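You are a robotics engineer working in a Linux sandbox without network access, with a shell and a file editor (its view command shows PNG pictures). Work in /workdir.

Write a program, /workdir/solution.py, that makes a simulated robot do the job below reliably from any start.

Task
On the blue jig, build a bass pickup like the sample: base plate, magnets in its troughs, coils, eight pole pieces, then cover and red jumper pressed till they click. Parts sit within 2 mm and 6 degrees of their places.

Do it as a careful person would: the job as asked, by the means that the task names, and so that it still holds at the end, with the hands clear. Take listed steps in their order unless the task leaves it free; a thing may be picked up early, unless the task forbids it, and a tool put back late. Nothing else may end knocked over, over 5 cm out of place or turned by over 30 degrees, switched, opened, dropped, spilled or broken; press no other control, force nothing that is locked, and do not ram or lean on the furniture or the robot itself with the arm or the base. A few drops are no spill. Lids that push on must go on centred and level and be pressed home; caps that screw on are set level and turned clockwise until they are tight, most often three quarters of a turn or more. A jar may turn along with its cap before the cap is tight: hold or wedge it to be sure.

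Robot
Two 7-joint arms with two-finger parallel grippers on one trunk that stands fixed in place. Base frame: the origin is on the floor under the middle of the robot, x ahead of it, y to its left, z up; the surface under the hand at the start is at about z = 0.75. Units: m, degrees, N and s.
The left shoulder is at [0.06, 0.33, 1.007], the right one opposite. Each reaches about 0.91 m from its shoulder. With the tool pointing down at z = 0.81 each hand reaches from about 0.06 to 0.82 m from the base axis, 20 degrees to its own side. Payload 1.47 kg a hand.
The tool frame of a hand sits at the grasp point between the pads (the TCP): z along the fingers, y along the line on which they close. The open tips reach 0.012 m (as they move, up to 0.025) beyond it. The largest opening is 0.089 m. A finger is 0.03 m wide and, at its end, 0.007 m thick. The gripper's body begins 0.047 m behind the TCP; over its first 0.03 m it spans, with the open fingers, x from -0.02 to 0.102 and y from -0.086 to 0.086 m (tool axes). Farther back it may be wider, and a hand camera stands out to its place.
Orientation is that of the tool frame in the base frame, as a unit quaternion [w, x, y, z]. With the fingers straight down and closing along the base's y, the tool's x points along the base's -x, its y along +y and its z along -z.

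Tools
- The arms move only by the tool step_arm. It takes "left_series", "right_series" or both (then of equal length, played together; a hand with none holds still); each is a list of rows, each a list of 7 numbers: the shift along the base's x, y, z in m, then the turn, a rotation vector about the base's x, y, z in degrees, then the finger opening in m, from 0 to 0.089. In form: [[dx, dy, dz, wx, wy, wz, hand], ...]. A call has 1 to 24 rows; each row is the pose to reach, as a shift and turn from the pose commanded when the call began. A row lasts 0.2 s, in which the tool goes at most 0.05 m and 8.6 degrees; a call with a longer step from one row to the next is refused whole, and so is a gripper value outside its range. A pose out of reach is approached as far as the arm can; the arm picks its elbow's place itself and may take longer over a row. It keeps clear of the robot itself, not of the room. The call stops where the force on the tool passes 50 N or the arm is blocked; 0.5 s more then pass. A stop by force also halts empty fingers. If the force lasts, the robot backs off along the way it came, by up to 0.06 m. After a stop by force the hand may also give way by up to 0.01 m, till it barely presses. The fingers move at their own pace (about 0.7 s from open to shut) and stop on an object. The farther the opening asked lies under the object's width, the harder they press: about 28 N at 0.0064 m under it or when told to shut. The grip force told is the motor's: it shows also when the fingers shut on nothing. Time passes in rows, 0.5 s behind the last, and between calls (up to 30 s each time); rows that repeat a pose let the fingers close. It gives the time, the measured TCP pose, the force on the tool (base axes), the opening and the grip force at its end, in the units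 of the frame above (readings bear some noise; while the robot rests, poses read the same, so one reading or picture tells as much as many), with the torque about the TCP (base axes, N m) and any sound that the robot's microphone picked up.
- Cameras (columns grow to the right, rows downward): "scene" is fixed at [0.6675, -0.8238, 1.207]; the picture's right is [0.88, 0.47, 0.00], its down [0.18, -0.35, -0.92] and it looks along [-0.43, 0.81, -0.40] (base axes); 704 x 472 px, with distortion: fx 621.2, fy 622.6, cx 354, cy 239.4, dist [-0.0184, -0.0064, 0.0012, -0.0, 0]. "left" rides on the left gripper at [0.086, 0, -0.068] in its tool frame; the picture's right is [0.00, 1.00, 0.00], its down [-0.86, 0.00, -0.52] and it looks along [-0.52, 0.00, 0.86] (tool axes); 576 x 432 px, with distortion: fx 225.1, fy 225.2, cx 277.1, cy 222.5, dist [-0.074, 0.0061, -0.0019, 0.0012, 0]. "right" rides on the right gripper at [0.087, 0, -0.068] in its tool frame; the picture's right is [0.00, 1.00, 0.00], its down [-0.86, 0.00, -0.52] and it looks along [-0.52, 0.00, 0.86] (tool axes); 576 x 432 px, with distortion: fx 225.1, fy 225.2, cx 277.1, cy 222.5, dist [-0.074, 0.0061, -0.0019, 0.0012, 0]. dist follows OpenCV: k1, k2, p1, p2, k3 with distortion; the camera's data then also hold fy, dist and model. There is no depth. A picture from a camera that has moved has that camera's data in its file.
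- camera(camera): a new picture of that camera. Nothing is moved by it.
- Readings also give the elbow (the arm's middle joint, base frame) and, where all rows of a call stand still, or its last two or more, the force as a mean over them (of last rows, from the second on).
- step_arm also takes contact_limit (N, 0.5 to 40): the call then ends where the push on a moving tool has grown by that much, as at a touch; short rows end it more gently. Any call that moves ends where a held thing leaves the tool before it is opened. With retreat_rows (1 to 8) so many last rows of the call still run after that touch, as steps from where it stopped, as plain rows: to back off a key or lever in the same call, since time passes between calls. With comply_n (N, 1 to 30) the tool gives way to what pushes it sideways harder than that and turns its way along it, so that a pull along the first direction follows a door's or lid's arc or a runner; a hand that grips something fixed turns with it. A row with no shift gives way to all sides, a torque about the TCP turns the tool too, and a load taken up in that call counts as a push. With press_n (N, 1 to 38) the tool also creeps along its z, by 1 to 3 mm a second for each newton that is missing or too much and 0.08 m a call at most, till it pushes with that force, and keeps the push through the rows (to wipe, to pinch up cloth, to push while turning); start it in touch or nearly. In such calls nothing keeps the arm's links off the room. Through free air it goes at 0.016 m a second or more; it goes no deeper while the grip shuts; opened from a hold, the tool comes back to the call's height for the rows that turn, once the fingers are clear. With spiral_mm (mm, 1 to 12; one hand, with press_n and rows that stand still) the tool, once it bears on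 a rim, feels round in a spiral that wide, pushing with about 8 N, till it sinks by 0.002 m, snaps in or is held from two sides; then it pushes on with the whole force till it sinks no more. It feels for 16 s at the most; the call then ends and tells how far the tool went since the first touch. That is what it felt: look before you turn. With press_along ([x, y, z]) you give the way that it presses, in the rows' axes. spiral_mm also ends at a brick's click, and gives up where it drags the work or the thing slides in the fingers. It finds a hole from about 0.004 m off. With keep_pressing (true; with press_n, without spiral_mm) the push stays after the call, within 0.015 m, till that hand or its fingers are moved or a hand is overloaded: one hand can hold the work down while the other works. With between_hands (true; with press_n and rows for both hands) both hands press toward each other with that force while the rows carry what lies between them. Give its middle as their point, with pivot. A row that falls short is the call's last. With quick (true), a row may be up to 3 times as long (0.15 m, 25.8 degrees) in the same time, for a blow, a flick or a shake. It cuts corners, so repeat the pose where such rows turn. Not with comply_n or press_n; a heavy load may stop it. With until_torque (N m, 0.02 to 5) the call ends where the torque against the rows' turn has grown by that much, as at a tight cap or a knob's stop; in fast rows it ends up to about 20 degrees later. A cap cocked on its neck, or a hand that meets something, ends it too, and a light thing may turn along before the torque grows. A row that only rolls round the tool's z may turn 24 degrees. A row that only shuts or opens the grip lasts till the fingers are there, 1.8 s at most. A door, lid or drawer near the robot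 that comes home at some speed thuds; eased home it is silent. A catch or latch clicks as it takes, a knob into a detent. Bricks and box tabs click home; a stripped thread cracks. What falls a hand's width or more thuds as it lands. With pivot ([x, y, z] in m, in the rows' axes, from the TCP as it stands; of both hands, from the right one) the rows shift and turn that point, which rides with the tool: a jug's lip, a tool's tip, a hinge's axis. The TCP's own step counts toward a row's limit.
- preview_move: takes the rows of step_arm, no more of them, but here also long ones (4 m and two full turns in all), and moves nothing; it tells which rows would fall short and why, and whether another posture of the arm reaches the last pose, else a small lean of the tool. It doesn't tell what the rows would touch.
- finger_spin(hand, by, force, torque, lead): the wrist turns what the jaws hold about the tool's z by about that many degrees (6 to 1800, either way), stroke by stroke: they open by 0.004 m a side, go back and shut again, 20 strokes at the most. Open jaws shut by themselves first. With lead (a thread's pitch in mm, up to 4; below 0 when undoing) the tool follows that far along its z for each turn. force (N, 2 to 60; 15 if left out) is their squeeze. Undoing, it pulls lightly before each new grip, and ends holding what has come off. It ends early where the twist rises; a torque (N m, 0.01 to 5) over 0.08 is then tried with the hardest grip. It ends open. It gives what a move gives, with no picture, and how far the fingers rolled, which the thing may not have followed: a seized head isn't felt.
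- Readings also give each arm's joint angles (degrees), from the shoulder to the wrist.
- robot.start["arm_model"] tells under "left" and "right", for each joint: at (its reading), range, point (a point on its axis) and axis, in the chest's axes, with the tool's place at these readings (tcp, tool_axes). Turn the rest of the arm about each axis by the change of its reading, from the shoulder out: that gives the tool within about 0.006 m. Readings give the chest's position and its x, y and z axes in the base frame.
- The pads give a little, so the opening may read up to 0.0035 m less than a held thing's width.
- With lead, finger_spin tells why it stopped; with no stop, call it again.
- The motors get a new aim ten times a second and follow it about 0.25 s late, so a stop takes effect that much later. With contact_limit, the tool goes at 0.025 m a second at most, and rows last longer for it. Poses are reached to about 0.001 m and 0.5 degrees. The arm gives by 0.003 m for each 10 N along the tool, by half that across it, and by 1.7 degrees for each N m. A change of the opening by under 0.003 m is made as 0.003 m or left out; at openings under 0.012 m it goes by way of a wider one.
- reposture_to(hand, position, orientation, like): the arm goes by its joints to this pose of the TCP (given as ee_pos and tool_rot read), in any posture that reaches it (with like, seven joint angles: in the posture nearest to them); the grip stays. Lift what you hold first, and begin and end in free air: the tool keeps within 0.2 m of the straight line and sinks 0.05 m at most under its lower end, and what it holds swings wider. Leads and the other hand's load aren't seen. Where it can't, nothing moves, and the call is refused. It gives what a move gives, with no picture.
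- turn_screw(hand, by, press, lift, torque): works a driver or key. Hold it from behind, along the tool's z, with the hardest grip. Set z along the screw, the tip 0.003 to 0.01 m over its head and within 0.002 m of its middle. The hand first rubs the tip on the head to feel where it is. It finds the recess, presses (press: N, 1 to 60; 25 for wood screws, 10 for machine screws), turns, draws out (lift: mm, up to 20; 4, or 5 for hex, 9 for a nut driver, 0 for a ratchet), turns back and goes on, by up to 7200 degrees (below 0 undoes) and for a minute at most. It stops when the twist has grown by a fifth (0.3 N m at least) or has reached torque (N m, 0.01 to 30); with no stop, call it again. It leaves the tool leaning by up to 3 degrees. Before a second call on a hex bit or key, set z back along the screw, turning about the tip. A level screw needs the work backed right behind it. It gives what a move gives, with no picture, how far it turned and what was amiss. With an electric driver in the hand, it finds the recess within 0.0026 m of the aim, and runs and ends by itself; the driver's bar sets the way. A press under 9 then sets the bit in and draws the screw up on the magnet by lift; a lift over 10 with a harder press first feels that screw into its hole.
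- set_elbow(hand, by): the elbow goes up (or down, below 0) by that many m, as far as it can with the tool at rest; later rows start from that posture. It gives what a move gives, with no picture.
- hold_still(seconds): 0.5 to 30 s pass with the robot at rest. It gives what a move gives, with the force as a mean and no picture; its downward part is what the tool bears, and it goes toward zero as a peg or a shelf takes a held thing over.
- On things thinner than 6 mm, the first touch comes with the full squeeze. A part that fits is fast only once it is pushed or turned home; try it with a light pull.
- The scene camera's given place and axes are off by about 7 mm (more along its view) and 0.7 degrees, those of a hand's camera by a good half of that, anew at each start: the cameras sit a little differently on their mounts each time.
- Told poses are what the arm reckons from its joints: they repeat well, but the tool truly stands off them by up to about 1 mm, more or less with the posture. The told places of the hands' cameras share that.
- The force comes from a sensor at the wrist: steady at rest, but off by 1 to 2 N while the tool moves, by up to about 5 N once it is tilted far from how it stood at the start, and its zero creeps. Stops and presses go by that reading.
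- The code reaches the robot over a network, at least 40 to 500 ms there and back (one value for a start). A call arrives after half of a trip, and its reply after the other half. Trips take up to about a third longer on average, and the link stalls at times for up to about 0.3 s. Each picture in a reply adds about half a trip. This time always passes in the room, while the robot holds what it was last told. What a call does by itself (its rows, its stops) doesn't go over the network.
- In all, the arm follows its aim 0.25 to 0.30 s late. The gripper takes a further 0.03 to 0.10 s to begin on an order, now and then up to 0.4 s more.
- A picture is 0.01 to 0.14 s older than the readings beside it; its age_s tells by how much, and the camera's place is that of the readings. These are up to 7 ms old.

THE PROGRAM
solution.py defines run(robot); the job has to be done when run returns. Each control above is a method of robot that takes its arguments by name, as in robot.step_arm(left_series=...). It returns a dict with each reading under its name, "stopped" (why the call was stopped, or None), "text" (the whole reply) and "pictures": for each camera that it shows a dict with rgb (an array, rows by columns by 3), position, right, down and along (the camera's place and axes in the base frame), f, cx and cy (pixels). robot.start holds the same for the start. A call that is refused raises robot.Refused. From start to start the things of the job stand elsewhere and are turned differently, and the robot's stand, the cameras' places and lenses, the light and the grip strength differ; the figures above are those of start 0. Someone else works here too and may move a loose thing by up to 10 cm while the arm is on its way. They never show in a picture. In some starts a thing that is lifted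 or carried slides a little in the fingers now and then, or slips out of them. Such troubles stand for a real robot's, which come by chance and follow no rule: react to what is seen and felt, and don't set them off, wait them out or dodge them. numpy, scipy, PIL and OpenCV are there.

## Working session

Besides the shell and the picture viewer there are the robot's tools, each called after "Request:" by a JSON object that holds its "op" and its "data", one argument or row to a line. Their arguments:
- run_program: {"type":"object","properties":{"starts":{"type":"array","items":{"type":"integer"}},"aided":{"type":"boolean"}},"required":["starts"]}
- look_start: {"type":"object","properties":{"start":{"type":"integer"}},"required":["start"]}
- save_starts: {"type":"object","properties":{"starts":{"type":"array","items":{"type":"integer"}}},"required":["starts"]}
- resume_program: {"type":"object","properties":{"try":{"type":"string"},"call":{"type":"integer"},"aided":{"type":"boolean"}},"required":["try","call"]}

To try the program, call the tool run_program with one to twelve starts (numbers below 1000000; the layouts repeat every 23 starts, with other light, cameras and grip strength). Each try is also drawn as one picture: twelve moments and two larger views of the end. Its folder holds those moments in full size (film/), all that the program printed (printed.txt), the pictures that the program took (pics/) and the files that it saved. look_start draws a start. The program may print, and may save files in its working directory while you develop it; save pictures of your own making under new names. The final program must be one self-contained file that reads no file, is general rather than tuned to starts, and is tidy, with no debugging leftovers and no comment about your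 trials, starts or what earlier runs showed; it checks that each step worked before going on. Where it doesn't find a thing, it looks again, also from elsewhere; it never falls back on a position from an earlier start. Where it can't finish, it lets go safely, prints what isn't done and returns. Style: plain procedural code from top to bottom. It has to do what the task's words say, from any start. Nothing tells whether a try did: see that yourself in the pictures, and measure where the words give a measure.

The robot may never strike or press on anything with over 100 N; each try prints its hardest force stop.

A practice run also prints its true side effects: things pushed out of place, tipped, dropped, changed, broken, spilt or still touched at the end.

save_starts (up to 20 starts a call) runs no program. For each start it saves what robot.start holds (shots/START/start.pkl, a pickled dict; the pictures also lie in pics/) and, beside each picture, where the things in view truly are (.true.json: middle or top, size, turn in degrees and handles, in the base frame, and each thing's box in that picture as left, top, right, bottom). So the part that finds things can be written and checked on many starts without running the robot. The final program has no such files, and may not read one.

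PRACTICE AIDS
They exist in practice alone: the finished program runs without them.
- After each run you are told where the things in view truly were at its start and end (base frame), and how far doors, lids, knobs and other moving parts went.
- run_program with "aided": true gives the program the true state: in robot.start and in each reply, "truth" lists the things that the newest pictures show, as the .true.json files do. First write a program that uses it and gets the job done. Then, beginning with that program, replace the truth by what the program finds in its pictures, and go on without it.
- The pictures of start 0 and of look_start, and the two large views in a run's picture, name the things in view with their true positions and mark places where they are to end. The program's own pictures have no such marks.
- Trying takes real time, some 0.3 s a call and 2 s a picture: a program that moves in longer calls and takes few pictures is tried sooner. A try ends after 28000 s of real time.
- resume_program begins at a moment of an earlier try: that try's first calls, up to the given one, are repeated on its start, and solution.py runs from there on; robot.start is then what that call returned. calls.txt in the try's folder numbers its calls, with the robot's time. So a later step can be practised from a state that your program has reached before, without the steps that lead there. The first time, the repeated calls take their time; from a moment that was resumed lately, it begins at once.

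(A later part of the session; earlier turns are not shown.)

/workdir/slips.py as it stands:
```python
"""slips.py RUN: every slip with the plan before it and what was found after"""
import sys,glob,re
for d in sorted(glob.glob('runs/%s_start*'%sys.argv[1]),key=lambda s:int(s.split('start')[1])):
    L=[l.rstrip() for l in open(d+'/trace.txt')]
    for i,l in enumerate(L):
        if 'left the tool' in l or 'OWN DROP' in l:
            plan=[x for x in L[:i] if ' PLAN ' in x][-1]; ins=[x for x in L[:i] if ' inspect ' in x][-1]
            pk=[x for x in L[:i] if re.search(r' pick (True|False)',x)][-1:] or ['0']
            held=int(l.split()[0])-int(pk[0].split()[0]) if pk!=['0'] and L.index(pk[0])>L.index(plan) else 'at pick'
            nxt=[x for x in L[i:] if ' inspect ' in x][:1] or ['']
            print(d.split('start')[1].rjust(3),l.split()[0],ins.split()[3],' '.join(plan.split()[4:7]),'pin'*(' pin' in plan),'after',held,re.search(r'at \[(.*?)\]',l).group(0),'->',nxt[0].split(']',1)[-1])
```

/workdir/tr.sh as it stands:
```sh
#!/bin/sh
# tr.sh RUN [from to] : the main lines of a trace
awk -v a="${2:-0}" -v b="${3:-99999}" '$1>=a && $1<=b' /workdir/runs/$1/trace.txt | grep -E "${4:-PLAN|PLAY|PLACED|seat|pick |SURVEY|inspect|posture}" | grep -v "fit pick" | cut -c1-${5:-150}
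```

Request:
{"op": "run_program", "data": {
  "starts": [122,123,124,125,126,127,128,129,130,131],
  "aided": true
}}

```text
start 122: the program ran to its end; ended at 1465 s after 824 calls; force stops 0; side effects: none; picture: runs/029_start122/film.png
truly, at the start (base frame, m): base plate middle [0.876, 0.23, 0.756], turned -72.0 degrees; magnet bar middle [0.691, 0.102, 0.764], turned -143.0 degrees; wound coil middle [0.822, 0.11, 0.756], turned -36.0 degrees; magnet bar middle [0.66, 0.139, 0.764], turned -138.0 degrees; wound coil middle [0.728, 0.228, 0.756], turned -45.0 degrees; pole piece middle [0.71, -0.181, 0.759], turned -48.0 degrees; pole piece middle [0.318, -0.216, 0.759], turned -141.0 degrees; pole piece middle [0.581, 0.057, 0.759], turned 34.0 degrees; pole piece middle [0.343, -0.161, 0.759], turned 46.0 degrees; pole piece middle [0.501, 0.072, 0.759], turned -109.0 degrees; pole piece middle [0.504, 0.027, 0.759], turned -83.0 degrees; pole piece middle [0.547, -0.021, 0.759], turned 137.0 degrees; pole piece middle [0.325, -0.182, 0.759], turned 7.0 degrees; pickup cover middle [0.501, -0.19, 0.759], turned -48.0 degrees; red jumper middle [0.673, 0.227, 0.756], turned -125.0 degrees; mounted sample middle [0.403, -0.276, 0.767], turned -135.0 degrees
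truly, at the end (base frame, m): base plate middle [0.615, -0.043, 0.772], turned -135.0 degrees; pole piece middle [0.644, -0.03, 0.782], turned 101.0 degrees; pole piece middle [0.588, -0.055, 0.782], turned -11.0 degrees; pole piece middle [0.63, -0.044, 0.782], turned -101.0 degrees; pole piece middle [0.628, -0.015, 0.782], turned -91.0 degrees; pole piece middle [0.617, -0.057, 0.782], turned 79.0 degrees; pole piece middle [0.601, -0.041, 0.782], turned 11.0 degrees; pole piece middle [0.603, -0.07, 0.782], turned -130.0 degrees; pole piece middle [0.615, -0.028, 0.782], turned 146.0 degrees; pickup cover middle [0.615, -0.043, 0.78], turned 45.0 degrees; red jumper middle [0.585, -0.092, 0.779], turned 134.0 degrees; mounted sample middle [0.403, -0.276, 0.767], turned -135.0 degrees; microfibre cloth middle [0.591, -0.381, 0.753], its own corners [[0.575, -0.206, 0.753], [0.421, -0.389, 0.754], [0.604, -0.546, 0.753], [0.758, -0.364, 0.753]], 100% lying open
The pickup is built.
real 1164 cpu 91 views 196

start 123: the program ran to its end; ended at 1405 s after 686 calls; force stops 0; side effects: none; picture: runs/029_start123/film.png
truly, at the start (base frame, m): base plate middle [0.798, 0.196, 0.764], turned -142.0 degrees; magnet bar middle [0.695, 0.03, 0.764], turned -144.0 degrees; wound coil middle [0.807, 0.071, 0.756], turned 140.0 degrees; magnet bar middle [0.665, 0.067, 0.764], turned -139.0 degrees; wound coil middle [0.718, 0.16, 0.756], turned -11.0 degrees; pole piece middle [0.513, -0.085, 0.759], turned 173.0 degrees; pole piece middle [0.541, 0.042, 0.759], turned -168.0 degrees; pole piece middle [0.472, -0.083, 0.759], turned -7.0 degrees; pole piece middle [0.353, -0.301, 0.759], turned 89.0 degrees; pole piece middle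 [0.474, -0.028, 0.759], turned -106.0 degrees; pole piece middle [0.667, -0.154, 0.759], turned -51.0 degrees; pole piece middle [0.507, -0.167, 0.759], turned 30.0 degrees; pole piece middle [0.35, -0.247, 0.759], turned -94.0 degrees; pickup cover middle [0.505, -0.242, 0.759], turned -139.0 degrees; red jumper middle [0.531, -0.037, 0.756], turned -125.0 degrees; pole rack middle [0.41, -0.17, 0.754], turned -135.0 degrees
truly, at the end (base frame, m): base plate middle [0.616, -0.113, 0.772], turned -135.0 degrees; wound coil middle [0.609, -0.105, 0.779], turned -135.0 degrees; pole piece middle [0.629, -0.085, 0.782], turned -56.0 degrees; pole piece middle [0.616, -0.099, 0.782], turned 171.0 degrees; pole piece middle [0.603, -0.112, 0.782], turned 124.0 degrees; pole piece middle [0.589, -0.125, 0.782], turned -57.0 degrees; pole piece middle [0.605, -0.141, 0.782], turned 11.0 degrees; pole piece middle [0.645, -0.101, 0.782], turned 56.0 degrees; pole piece middle [0.618, -0.127, 0.782], turned 168.0 degrees; pole piece middle [0.631, -0.114, 0.782], turned -169.0 degrees; pickup cover middle [0.616, -0.113, 0.78], turned -135.0 degrees; red jumper middle [0.585, -0.162, 0.779], turned -1.0 degrees; mounted sample middle [0.403, -0.346, 0.767], turned -135.0 degrees; microfibre cloth middle [0.591, -0.451, 0.753], its own corners [[0.575, -0.277, 0.753], [0.421, -0.46, 0.754], [0.604, -0.617, 0.753], [0.758, -0.434, 0.753]], 100% lying open; pole rack middle [0.41, -0.17, 0.754], turned -135.0 degrees
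The pickup is built.
real 1035 cpu 83 views 179

start 124: the program ran to its end; ended at 1199 s after 655 calls; force stops 0; side effects: none; picture: runs/029_start124/film.png
truly, at the start (base frame, m): base plate middle [0.652, 0.334, 0.756], turned 179.0 degrees; magnet bar middle [0.617, 0.208, 0.764], turned -90.0 degrees; wound coil middle [0.507, 0.436, 0.756], turned 50.0 degrees; magnet bar middle [0.569, 0.206, 0.764], turned -85.0 degrees; wound coil middle [0.62, 0.46, 0.756], turned -52.0 degrees; pole piece middle [0.563, 0.073, 0.759], turned -49.0 degrees; pole piece middle [0.507, -0.239, 0.759], turned -25.0 degrees; pole piece middle [0.59, -0.054, 0.759], turned 108.0 degrees; pole piece middle [0.571, 0.027, 0.759], turned 172.0 degrees; pole piece middle [0.541, 0.039, 0.759], turned 170.0 degrees; pole piece middle [0.558, -0.041, 0.759], turned 90.0 degrees; pole piece middle [0.491, -0.032, 0.759], turned -78.0 degrees; pole piece middle [0.572, -0.253, 0.759], turned -128.0 degrees; pickup cover middle [0.639, -0.126, 0.759], turned -94.0 degrees; red jumper middle [0.528, 0.289, 0.756], turned -120.0 degrees; pole rack middle [0.56, -0.13, 0.754], turned -90.0 degrees
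truly, at the end (base frame, m): base plate middle [0.666, 0.054, 0.772], turned -90.0 degrees; pole piece middle [0.677, 0.064, 0.782], turned -123.0 degrees; pole piece middle [0.677, 0.026, 0.782], turned -119.0 degrees; pole piece middle [0.655, 0.064, 0.782], turned -37.0 degrees; pole piece middle [0.655, 0.045, 0.782], turned 78.0 degrees; pole piece middle [0.677, 0.083, 0.782], turned 79.0 degrees; pole piece middle [0.655, 0.083, 0.782], turned -1.0 degrees; pole piece middle [0.655, 0.026, 0.782], turned 125.0 degrees; pole piece middle [0.677, 0.045, 0.782], turned 65.0 degrees; pickup cover middle [0.666, 0.054, 0.78], turned 90.0 degrees; red jumper middle [0.679, -0.003, 0.779], turned -73.0 degrees
The pickup is built.
real 947 cpu 89 views 161

start 125: the program ran to its end; ended at 2201 s after 1128 calls; force stops 0; side effects: none; picture: runs/029_start125/film.png
truly, at the start (base frame, m): base plate middle [0.772, 0.301, 0.765], turned -94.0 degrees; magnet bar middle [0.709, 0.146, 0.764], turned -137.0 degrees; wound coil middle [0.732, 0.292, 0.756], turned 121.0 degrees; magnet bar middle [0.675, 0.179, 0.764], turned -132.0 degrees; wound coil middle [0.873, 0.234, 0.756], turned -109.0 degrees; pole piece middle [0.484, 0.021, 0.759], turned -134.0 degrees; pole piece middle [0.549, 0.04, 0.759], turned 106.0 degrees; pole piece middle [0.495, -0.041, 0.759], turned 144.0 degrees; pole piece middle [0.33, -0.248, 0.759], turned -81.0 degrees; pole piece middle [0.559, 0.133, 0.759], turned 25.0 degrees; pole piece middle [0.666, -0.098, 0.759], turned 53.0 degrees; pole piece middle [0.693, 0.078, 0.759], turned -15.0 degrees; pole piece middle [0.58, 0.027, 0.759], turned 63.0 degrees; pickup cover middle [0.506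, -0.187, 0.759], turned -90.0 degrees; red jumper middle [0.366, -0.2, 0.756], turned -158.0 degrees; pole rack middle [0.41, -0.099, 0.754], turned -135.0 degrees
truly, at the end (base frame, m): base plate middle [0.616, -0.042, 0.772], turned -135.0 degrees; magnet bar middle [0.625, -0.05, 0.77], turned 45.0 degrees; wound coil middle [0.608, -0.034, 0.779], turned 45.0 degrees; magnet bar middle [0.608, -0.034, 0.77], turned -135.0 degrees; wound coil middle [0.624, -0.05, 0.779], turned 45.0 degrees; pole piece middle [0.484, 0.021, 0.759], turned -134.0 degrees; pole piece middle [0.529, 0.116, 0.759], turned 105.0 degrees; pole piece middle [0.644, -0.03, 0.782], turned -101.0 degrees; pole piece middle [0.33, -0.248, 0.759], turned -81.0 degrees; pole piece middle [0.559, 0.133, 0.759], turned 25.0 degrees; pole piece middle [0.672, -0.098, 0.759], turned 12.0 degrees; pole piece middle [0.693, 0.078, 0.759], turned -15.0 degrees; pole piece middle [0.622, -0.181, 0.755], turned 75.0 degrees; pickup cover middle [0.506, -0.187, 0.759], turned -90.0 degrees; red jumper middle [0.366, -0.2, 0.756], turned -158.0 degrees; mounted sample middle [0.403, -0.276, 0.767], turned -135.0 degrees
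Not done: pole pieces, cover, red jumper.
real 1742 cpu 91 views 244

start 126: the program ran to its end; ended at 2272 s after 1191 calls; force stops 0; side effects: none; picture: runs/029_start126/film.png
truly, at the start (base frame, m): base plate middle [0.677, 0.39, 0.756], turned 8.0 degrees; magnet bar middle [0.572, 0.202, 0.764], turned -96.0 degrees; wound coil middle [0.58, 0.281, 0.756], turned 14.0 degrees; magnet bar middle [0.524, 0.204, 0.764], turned -91.0 degrees; wound coil middle [0.533, 0.401, 0.756], turned 1.0 degrees; pole piece middle [0.728, 0.157, 0.759], turned 22.0 degrees; pole piece middle [0.543, 0.105, 0.759], turned 175.0 degrees; pole piece middle [0.732, -0.128, 0.759], turned -105.0 degrees; pole piece middle [0.563, 0.054, 0.759], turned 16.0 degrees; pole piece middle [0.545, -0.013, 0.759], turned -67.0 degrees; pole piece middle [0.511, 0.007, 0.759], turned 41.0 degrees; pole piece middle [0.621, -0.062, 0.759], turned -42.0 degrees; pole piece middle [0.59, -0.277, 0.759], turned -21.0 degrees; pickup cover middle [0.68, -0.11, 0.759], turned -94.0 degrees; red jumper middle [0.764, 0.176, 0.756], turned 98.0 degrees; parts rest middle [0.582, 0.201, 0.756], turned -93.0 degrees
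truly, at the end (base frame, m): base plate middle [0.666, 0.055, 0.772], turned -90.0 degrees; pole piece middle [0.677, 0.065, 0.782], turned 170.0 degrees; pole piece middle [0.655, 0.027, 0.782], turned 121.0 degrees; pole piece middle [0.655, 0.046, 0.782], turned -11.0 degrees; pole piece middle [0.677, 0.027, 0.782], turned -79.0 degrees; pole piece middle [0.655, 0.065, 0.782], turned -56.0 degrees; pole piece middle [0.677, 0.046, 0.782], turned -55.0 degrees; pole piece middle [0.655, 0.084, 0.782], turned 170.0 degrees; pole piece middle [0.677, 0.084, 0.782], turned -101.0 degrees; pickup cover middle [0.666, 0.055, 0.78], turned 90.0 degrees; red jumper middle [0.679, -0.002, 0.779], turned -18.0 degrees
The pickup is built.
real 1820 cpu 125 views 274

start 127: the program ran to its end; ended at 1169 s after 566 calls; force stops 0; side effects: none; picture: runs/029_start127/film.png
truly, at the start (base frame, m): base plate middle [0.617, 0.153, 0.756], turned 45.0 degrees; magnet bar middle [0.766, 0.189, 0.764], turned -138.0 degrees; wound coil middle [0.91, 0.398, 0.756], turned -142.0 degrees; magnet bar middle [0.732, 0.223, 0.764], turned -133.0 degrees; wound coil middle [0.876, 0.271, 0.756], turned -73.0 degrees; pole piece middle [0.549, 0.082, 0.759], turned 81.0 degrees; pole piece middle [0.61, -0.043, 0.759], turned 46.0 degrees; pole piece middle [0.433, 0.015, 0.759], turned 4.0 degrees; pole piece middle [0.349, -0.114, 0.759], turned 23.0 degrees; pole piece middle [0.632, 0.07, 0.759], turned 168.0 degrees; pole piece middle [0.369, -0.069, 0.759], turned -3.0 degrees; pole piece middle [0.522, -0.121, 0.759], turned -114.0 degrees; pole piece middle [0.565, 0.053, 0.759], turned 81.0 degrees; pickup cover middle [0.614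, -0.113, 0.759], turned -129.0 degrees; red jumper middle [0.815, 0.013, 0.756], turned 68.0 degrees; mounted sample middle [0.474, -0.205, 0.767], turned -135.0 degrees
truly, at the end (base frame, m): base plate middle [0.687, 0.028, 0.772], turned -135.0 degrees; pole piece middle [0.7, 0.056, 0.782], turned -57.0 degrees; pole piece middle [0.675, 0.001, 0.782], turned 48.0 degrees; pole piece middle [0.673, 0.03, 0.782], turned -79.0 degrees; pole piece middle [0.686, 0.043, 0.782], turned -111.0 degrees; pole piece middle [0.715, 0.041, 0.782], turned 11.0 degrees; pole piece middle [0.702, 0.028, 0.782], turned -146.0 degrees; pole piece middle [0.689, 0.014, 0.782], turned 63.0 degrees; pole piece middle [0.659, 0.016, 0.782], turned -56.0 degrees; pickup cover middle [0.687, 0.028, 0.78], turned 46.0 degrees; red jumper middle [0.656, -0.021, 0.779], turned 136.0 degrees; mounted sample middle [0.474, -0.205, 0.767], turned -135.0 degrees
The pickup is built.
real 892 cpu 69 views 135

start 128: the program ran to its end; ended at 1867 s after 885 calls; force stops 0; side effects: none; picture: runs/029_start128/film.png
truly, at the start (base frame, m): base plate middle [0.883, 0.236, 0.763], turned 157.0 degrees; magnet bar middle [0.762, 0.161, 0.764], turned -138.0 degrees; wound coil middle [0.695, 0.11, 0.756], turned -57.0 degrees; magnet bar middle [0.728, 0.195, 0.764], turned -133.0 degrees; wound coil middle [0.83, 0.285, 0.756], turned -179.0 degrees; pole piece middle [0.826, -0.029, 0.759], turned -83.0 degrees; pole piece middle [0.594, 0.08, 0.759], turned 51.0 degrees; pole piece middle [0.516, -0.172, 0.759], turned 52.0 degrees; pole piece middle [0.427, -0.173, 0.759], turned 131.0 degrees; pole piece middle [0.554, -0.028, 0.759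], turned -79.0 degrees; pole piece middle [0.595, 0.016, 0.759], turned 61.0 degrees; pole piece middle [0.61, 0.124, 0.759], turned -19.0 degrees; pole piece middle [0.628, -0.01, 0.759], turned 110.0 degrees; pickup cover middle [0.599, -0.195, 0.759], turned -148.0 degrees; red jumper middle [0.638, 0.05, 0.756], turned 26.0 degrees; pole rack middle [0.481, -0.099, 0.754], turned -135.0 degrees
truly, at the end (base frame, m): base plate middle [0.687, -0.042, 0.772], turned -135.0 degrees; wound coil middle [0.695, -0.049, 0.779], turned -135.0 degrees; wound coil middle [0.68, -0.034, 0.779], turned -135.0 degrees; pole piece middle [0.673, -0.041, 0.782], turned 101.0 degrees; pole piece middle [0.7, -0.014, 0.782], turned 169.0 degrees; pole piece middle [0.675, -0.07, 0.782], turned -169.0 degrees; pole piece middle [0.659, -0.054, 0.782], turned -101.0 degrees; pole piece middle [0.715, -0.029, 0.782], turned 168.0 degrees; pole piece middle [0.688, -0.056, 0.782], turned -178.0 degrees; pole piece middle [0.686, -0.028, 0.782], turned 56.0 degrees; pole piece middle [0.702, -0.043, 0.782], turned -146.0 degrees; pickup cover middle [0.687, -0.042, 0.78], turned -135.0 degrees; red jumper middle [0.656, -0.092, 0.779], turned 165.0 degrees; mounted sample middle [0.474, -0.276, 0.767], turned -135.0 degrees; microfibre cloth middle [0.662, -0.381, 0.753], its own corners [[0.645, -0.206, 0.753], [0.491, -0.389, 0.754], [0.675, -0.546, 0.753], [0.829, -0.364, 0.753]], 100% lying open
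The pickup is built.
real 1351 cpu 106 views 215

start 129: the program ran to its end; ended at 1352 s after 745 calls; force stops 0; side effects: none; picture: runs/029_start129/film.png
truly, at the start (base frame, m): base plate middle [0.798, 0.212, 0.764], turned 45.0 degrees; magnet bar middle [0.71, 0.201, 0.764], turned -131.0 degrees; wound coil middle [0.912, 0.316, 0.756], turned -113.0 degrees; magnet bar middle [0.672, 0.23, 0.764], turned -126.0 degrees; wound coil middle [0.746, 0.313, 0.756], turned -128.0 degrees; pole piece middle [0.371, 0.025, 0.759], turned -61.0 degrees; pole piece middle [0.514, 0.102, 0.759], turned 135.0 degrees; pole piece middle [0.317, -0.088, 0.759], turned -86.0 degrees; pole piece middle [0.379, -0.076, 0.759], turned -50.0 degrees; pole piece middle [0.496, -0.035, 0.759], turned 11.0 degrees; pole piece middle [0.687, -0.008, 0.759], turned -148.0 degrees; pole piece middle [0.534, 0.122, 0.759], turned -87.0 degrees; pole piece middle [0.565, 0.156, 0.759], turned 110.0 degrees; pickup cover middle [0.545, -0.053, 0.759], turned -136.0 degrees; red jumper middle [0.56, -0.127, 0.756], turned 23.0 degrees; mounted sample middle [0.438, -0.17, 0.767], turned -135.0 degrees
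truly, at the end (base frame, m): base plate middle [0.651, 0.063, 0.772], turned -135.0 degrees; pole piece middle [0.664, 0.091, 0.782], turned -139.0 degrees; pole piece middle [0.65, 0.078, 0.782], turned 1.0 degrees; pole piece middle [0.639, 0.035, 0.782], turned 12.0 degrees; pole piece middle [0.679, 0.076, 0.782], turned 169.0 degrees; pole piece middle [0.637, 0.064, 0.782], turned 122.0 degrees; pole piece middle [0.666, 0.063, 0.782], turned 34.0 degrees; pole piece middle [0.653, 0.049, 0.782], turned 124.0 degrees; pole piece middle [0.624, 0.051, 0.782], turned 124.0 degrees; pickup cover middle [0.651, 0.063, 0.78], turned 45.0 degrees; red jumper middle [0.62, 0.014, 0.779], turned 101.0 degrees; mounted sample middle [0.438, -0.17, 0.767], turned -135.0 degrees
The pickup is built.
real 1054 cpu 87 views 182

start 130: the program ran to its end; ended at 1478 s after 732 calls; force stops 0; side effects: none; picture: runs/029_start130/film.png
truly, at the start (base frame, m): base plate middle [0.88, 0.191, 0.764], turned 60.0 degrees; magnet bar middle [0.743, 0.128, 0.764], turned -154.0 degrees; wound coil middle [0.912, 0.249, 0.756], turned -174.0 degrees; magnet bar middle [0.72, 0.17, 0.764], turned -149.0 degrees; wound coil middle [0.758, 0.261, 0.756], turned -18.0 degrees; pole piece middle [0.496, 0.022, 0.759], turned -88.0 degrees; pole piece middle [0.576, -0.159, 0.759], turned -44.0 degrees; pole piece middle [0.604, 0.048, 0.759], turned 66.0 degrees; pole piece middle [0.413, -0.001, 0.759], turned -172.0 degrees; pole piece middle [0.326, -0.23, 0.759], turned 131.0 degrees; pole piece middle [0.323, -0.171, 0.759], turned -81.0 degrees; pole piece middle [0.597, 0.118, 0.759], turned -39.0 degrees; pole piece middle [0.502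, 0.086, 0.759], turned -80.0 degrees; pickup cover middle [0.477, -0.161, 0.759], turned 47.0 degrees; red jumper middle [0.633, -0.223, 0.756], turned -93.0 degrees; pole rack middle [0.41, -0.099, 0.754], turned -135.0 degrees
truly, at the end (base frame, m): base plate middle [0.615, -0.043, 0.772], turned -136.0 degrees; wound coil middle [0.608, -0.034, 0.779], turned 44.0 degrees; pole piece middle [0.6, -0.041, 0.782], turned 146.0 degrees; pole piece middle [0.616, -0.057, 0.782], turned 90.0 degrees; pole piece middle [0.614, -0.028, 0.782], turned -90.0 degrees; pole piece middle [0.602, -0.07, 0.782], turned -57.0 degrees; pole piece middle [0.643, -0.03, 0.782], turned -102.0 degrees; pole piece middle [0.628, -0.015, 0.782], turned 101.0 degrees; pole piece middle [0.63, -0.044, 0.782], turned -169.0 degrees; pole piece middle [0.587, -0.054, 0.782], turned 146.0 degrees; pickup cover middle [0.615, -0.043, 0.78], turned 45.0 degrees; red jumper middle [0.583, -0.092, 0.779], turned -137.0 degrees; mounted sample middle [0.403, -0.276, 0.767], turned -135.0 degrees; microfibre cloth middle [0.591, -0.381, 0.753], its own corners [[0.575, -0.206, 0.753], [0.421, -0.389, 0.754], [0.604, -0.546, 0.753], [0.758, -0.364, 0.753]], 100% lying open
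The pickup is built.
real 1138 cpu 100 views 189

start 131: the program ran to its end; ended at 1382 s after 764 calls; force stops 0; side effects: none; picture: runs/029_start131/film.png
truly, at the start (base frame, m): base plate middle [0.764, 0.271, 0.763], turned -29.0 degrees; magnet bar middle [0.733, 0.132, 0.764], turned -148.0 degrees; wound coil middle [0.865, 0.15, 0.756], turned 19.0 degrees; magnet bar middle [0.705, 0.171, 0.764], turned -143.0 degrees; wound coil middle [0.814, 0.235, 0.756], turned -130.0 degrees; pole piece middle [0.652, -0.093, 0.759], turned 130.0 degrees; pole piece middle [0.484, -0.139, 0.759], turned 79.0 degrees; pole piece middle [0.395, -0.037, 0.755], turned -131.0 degrees; pole piece middle [0.499, 0.044, 0.759], turned 59.0 degrees; pole piece middle [0.3, -0.123, 0.759], turned 128.0 degrees; pole piece middle [0.54, 0.056, 0.759], turned 163.0 degrees; pole piece middle [0.622, -0.132, 0.759], turned 69.0 degrees; pole piece middle [0.351, -0.174, 0.759], turned -18.0 degrees; pickup cover middle [0.525, -0.203, 0.759], turned -143.0 degrees; red jumper middle [0.581, 0.047, 0.756], turned -3.0 degrees; mounted sample middle [0.403, -0.276, 0.767], turned -135.0 degrees
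truly, at the end (base frame, m): base plate middle [0.615, -0.043, 0.772], turned -135.0 degrees; pole piece middle [0.601, -0.042, 0.782], turned -146.0 degrees; pole piece middle [0.63, -0.045, 0.782], turned -145.0 degrees; pole piece middle [0.603, -0.071, 0.782], turned 12.0 degrees; pole piece middle [0.614, -0.029, 0.782], turned 74.0 degrees; pole piece middle [0.617, -0.058, 0.782], turned -96.0 degrees; pole piece middle [0.628, -0.015, 0.782], turned -169.0 degrees; pole piece middle [0.588, -0.056, 0.782], turned -169.0 degrees; pole piece middle [0.644, -0.031, 0.782], turned 124.0 degrees; pickup cover middle [0.615, -0.043, 0.78], turned -135.0 degrees; red jumper middle [0.584, -0.093, 0.779], turned -93.0 degrees; mounted sample middle [0.403, -0.276, 0.767], turned -135.0 degrees; microfibre cloth middle [0.591, -0.381, 0.753], its own corners [[0.575, -0.206, 0.753], [0.421, -0.389, 0.754], [0.604, -0.546, 0.753], [0.758, -0.364, 0.753]], 100% lying open
The pickup is built.
real 1077 cpu 98 views 199
```

```bash
cd /workdir; python3 slips.py 029 | cut -c1-130; ./tr.sh 029_start125 0 9999 "PLAN|PLAY|PLACED|seat|pick |SURVEY|inspect|DROP|FEEL|DRAG|fallen.*True" 120 | awk '/inspect pole/||f{f=1;print}' | head -70
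```

```text
122 629 pole direct tilt 0  after 9 at [631.1 -49.1 826.5] ->  LYING_POLE [620.7 -39.5 787.0|0.0 0.0 137.4]
122 840 pole direct tilt 0  after 9 at [620.7 -18.8 829. ] ->  POLE [615.1 -18.0 785.9|-0.0 0.0 0.0]
122 952 pole direct tilt 0  after 7 at [600.7 -48.5 829.1] ->  LYING_POLE [598.1 -39.2 786.7|0.0 0.0 152.8]
122 1169 pole direct tilt 0  after 6 at [586.4 -52.  826.7] ->  LYING_POLE [584.9 -59.4 786.0|0.0 -0.0 123.1]
123 707 pole direct tilt 0  after 10 at [ 645.7 -114.3  825.3] ->  POLE [669.2 -156.2 750.0|-0.0 0.0 0.0]
123 777 pole direct tilt 0  after 9 at [ 630.6 -114.5  828.5] ->  POLE [618.5 -122.0 784.7|0.0 0.0 -0.0]
123 982 pole direct tilt 0  after 10 at [615.4 -91.3 826.4] ->  POLE [615.7 -90.6 786.2|-0.0 0.0 0.0]
124 150 base direct tilt 0  after 3 at [655.7 238.6 820.6] ->  PLATE [652.5 262.9 760.6|-9.5 -7.6 -161.6]
124 340 coil direct tilt 0  after 1 at [625.2 421.9 823.2] ->  COIL [627.6 449.7 750.3|-0.0 0.0 115.8]
124 511 pole direct tilt 0  after 5 at [681.7  66.7 826.9] ->  LYING_POLE [673.7 65.2 789.0|-0.0 0.0 -4.7]
124 773 pole direct tilt 0  after 6 at [659.3  52.  829.6] ->  POLE [601.0 31.9 762.1|0.0 -0.0 0.0]
125 210 base fetch tilt 10 pin after 1 at [762.5 341.2 845.9] ->  PLATE [774.2 299.3 759.9|-9.0 2.4 -89.5]
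125 231 base fetch tilt 10 pin after 1 at [760.2 333.6 847.8] ->  PLATE [783.1 294.9 751.1|0.0 0.0 -75.4]
125 861 pole direct tilt 0  after 6 at [633.  -50.6 828.1] ->  POLE [665.8 -98.7 750.1|-0.0 0.0 0.0]
126 968 pole direct tilt 0  after 6 at [683.6  69.1 827.6] ->  None
126 970 pole direct tilt 0  after 8 at [683.6  69.3 832.2] ->  None
126 1420 pole direct tilt 0  after 6 at [656.3  84.4 827.5] ->  LYING_POLE [652.2 79.9 789.2|0.0 0.0 -2.5]
126 1464 pole tip tilt 55  after at pick at [633.3  80.6 818.2] ->  LYING_POLE [654.4 77.8 786.1|0.0 -0.0 10.1]
126 1614 pole direct tilt 0  after 5 at [661.4  65.7 828.5] ->  LYING_POLE [652.0 60.8 785.9|0.0 0.0 27.6]
126 1946 pole direct tilt 0  after 6 at [659.3  22.1 826.5] ->  POLE [658.3 19.8 786.4|0.0 0.0 -0.0]
128 763 pole direct tilt 8  after 10 at [711.6 -27.4 827.7] ->  None
128 1197 pole direct tilt 0  after 6 at [683.7 -12.4 825.6] ->  POLE [677.7 -0.5 766.0|-0.0 0.0 -0.0]
128 1346 pole direct tilt 8  after 5 at [659.6 -47.8 828.7] ->  POLE [667.3 -44.9 785.2|-0.0 0.0 -0.0]
129 550 pole direct tilt 0  after 6 at [662.9  64.2 827.2] ->  LYING_POLE [668.4 63.2 784.4|-0.0 -0.0 2.3]
129 752 pole direct tilt 0  after 10 at [641.1  34.7 827.4] ->  POLE [638.9 35.9 775.4|0.0 0.0 0.0]
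130 822 pole direct tilt 0  after 3 at [ 385.8 -138.5  829.1] ->  LYING_POLE [351.0 -157.1 749.9|-0.0 0.0 38.0]
131 820 pole direct tilt 0  after 6 at [624.  -10.5 828.5] ->  LYING_POLE [582.4 28.1 750.0|0.0 0.0 133.4]
131 955 pole direct tilt 0  after 6 at [609.7 -27.5 827.4] ->  LYING_POLE [611.1 -27.4 786.7|-0.0 0.0 157.2]
 782 v113 inspect pole piece [494. -40. 750.] POLE [494.4 -40.9 750.2|-0.0 -0.0 0.0]
 782 v113 PLAN right direct tilt 0 skew -75  clash 0.0 
 801 v114 pick True [-1.4 -0.0 -0.4|-0.0 -0.0 0.0] gap 9.5 F [0.  0.2 0.3]
 827 v116 seat True
 830 v117 PLACED pole piece [-0.0 0.0 0.0|0.0 0.0 0.0]
 844 v119 inspect pole piece [548.  40. 750.] POLE [581.0 26.7 750.1|0.0 -0.0 0.0]
 844 v119 PLAN left direct tilt 0 skew 0  clash 0.0 
 855 v120 pick True [-0.3 0.0 -0.4|-0.0 -0.2 -0.0] gap 9.5 F [0.  0.2 0.1]
 861 v120   OWN DROP row 21 of 23 at [633.  -50.6 828.1]
 863 v120 seat False
 870 v122   sighted pole piece check_for_fallen [-10.  13.] True
 875 v123 PLACED pole piece [0.0 0.0 0.0|0.0 0.0 0.0]
 880 v123   FEEL pole piece check_for_fallen 5.11
 893 v125 inspect pole piece [633. -51. 750.] POLE [665.8 -98.7 750.1|-0.0 0.0 0.0]
 893 v125 PLAN right direct tilt 0 skew -90  clash 0.0 
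 906 v126 pick True [0.2 0.0 -0.4|0.0 -0.2 -0.0] gap 9.2 F [0.2 0.  0.3]
 948 v129 seat False
 965 v131   sighted pole piece check_for_fallen [-10.  13.] True
 977 v132 PLACED pole piece [0.0 0.0 0.0|0.0 0.0 0.0]
 981 v132   FEEL pole piece check_for_fallen 3.91
 995 v134 inspect pole piece [671. -99. 750.] POLE [671.1 -99.0 750.2|-0.0 -0.0 0.0]
 995 v134 PLAN right direct tilt 0 skew -90  clash 0.0 
1008 v135 pick True [0.6 0.0 -0.5|-0.0 -0.2 0.0] gap 9.2 F [ 0.   0.2 -0.1]
1052 v139 seat False
1068 v141   sighted pole piece check_for_fallen [-10.  13.] True
1080 v142 PLACED pole piece [0.0 0.0 0.0|0.0 0.0 0.0]
1085 v142   FEEL pole piece check_for_fallen 3.91
1099 v144 inspect pole piece [672. -99. 750.] POLE [671.3 -99.6 750.1|-0.0 0.0 0.0]
1099 v144 PLAN right direct tilt 0 skew -90  clash 0.0 
1112 v145 pick True [-0.0 0.0 -0.3|0.0 -0.0 -0.0] gap 9.2 F [0.2 0.1 0.1]
1154 v148 seat False
1170 v150   sighted pole piece check_for_fallen [-10.  13.] True
1181 v151 PLACED pole piece [0.0 0.0 0.0|0.0 0.0 0.0]
1186 v151   FEEL pole piece check_for_fallen 6.31
1199 v153 inspect pole piece [672. -99. 750.] POLE [671.7 -99.4 750.2|-0.0 -0.0 0.0]
1199 v153 PLAN right direct tilt 0 skew -90  clash 0.0 
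1212 v154 pick True [0.5 0.0 0.4|0.0 -0.0 -0.0] gap 9.2 F [0.2 0.1 0.5]
1254 v157 seat False
1270 v159   sighted pole piece check_for_fallen [-10.  13.] True
1282 v160 PLACED pole piece [0.0 0.0 0.0|0.0 0.0 0.0]
1288 v160   FEEL pole piece check_for_fallen 3.71
1301 v162 inspect pole piece [671. -99. 750.] POLE [671.0 -98.5 750.2|-0.0 -0.0 0.0]
1301 v162 PLAN right direct tilt 0 skew -90  clash 0.0 
1314 v163 pick True [-0.2 0.0 0.2|-0.0 -0.1 0.0] gap 9.2 F [0.3 0.1 0.3]
1356 v166 seat False
1372 v168   sighted pole piece check_for_fallen [-10.  13.] True
1384 v169 PLACED pole piece [0.0 0.0 0.0|0.0 0.0 0.0]
1389 v169   FEEL pole piece check_for_fallen 5.71
1402 v171 inspect pole piece [672. -99. 750.] POLE [671.8 -98.0 750.1|-0.0 -0.0 0.0]
1402 v171 PLAN right direct tilt 0 skew -90  clash 0.0 
1415 v172 pick True [-0.2 0.0 0.2|-0.0 0.2 0.0] gap 9.2 F [0.  0.4 0.4]
1458 v175 seat False
1474 v177   sighted pole piece check_for_fallen [-10.  13.] True
1486 v178 PLACED pole piece [0.0 0.0 0.0|0.0 0.0 0.0]
1490 v178   FEEL pole piece check_for_fallen 5.91
1504 v180 inspect pole piece [672. -98. 750.] POLE [671.9 -97.9 750.2|-0.0 0.0 0.0]
1504 v180 PLAN right direct tilt 0 skew -90  clash 0.0 
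1517 v181 pick True [-0.5 0.0 0.1|0.0 -0.2 -0.0] gap 9.2 F [0.4 1.  0.3]
1560 v185 seat False
1577 v187   sighted pole piece check_for_fallen [-10.  13.] True
1589 v188 PLACED pole piece [0.0 0.0 0.0|0.0 0.0 0.0]
1593 v188   FEEL pole piece check_for_fallen 5.21
1607 v190 inspect pole piece [673. -99. 750.] POLE [672.2 -98.7 750.1|-0.0 0.0 0.0]
1607 v190 PLAN right direct tilt 0 skew -90  clash 0.0 
1620 v191 pick True [-0.7 0.0 0.5|-0.0 -0.3 -0.0] gap 9.2 F [0.3 0.6 0.3]
1664 v195 seat False
1681 v197   sighted pole piece check_for_fallen [-10.  13.] True
1693 v198 PLACED pole piece [0.0 0.0 0.0|0.0 0.0 0.0]
1698 v198   FEEL pole piece check_for_fallen 5.71
1711 v200 inspect pole piece [673. -97. 750.] POLE [672.4 -97.2 750.2|-0.0 -0.0 0.0]
```

```bash
cd /workdir && wc -l src/*.py dev.py
```

```text
  259 src/a_base.py
  216 src/b_cam.py
  163 src/c_parts.py
  114 src/d_bench.py
  202 src/e_locate.py
  245 src/f_plan.py
  340 src/g_act.py
   93 src/h_main.py
  141 dev.py
 1773 total
```

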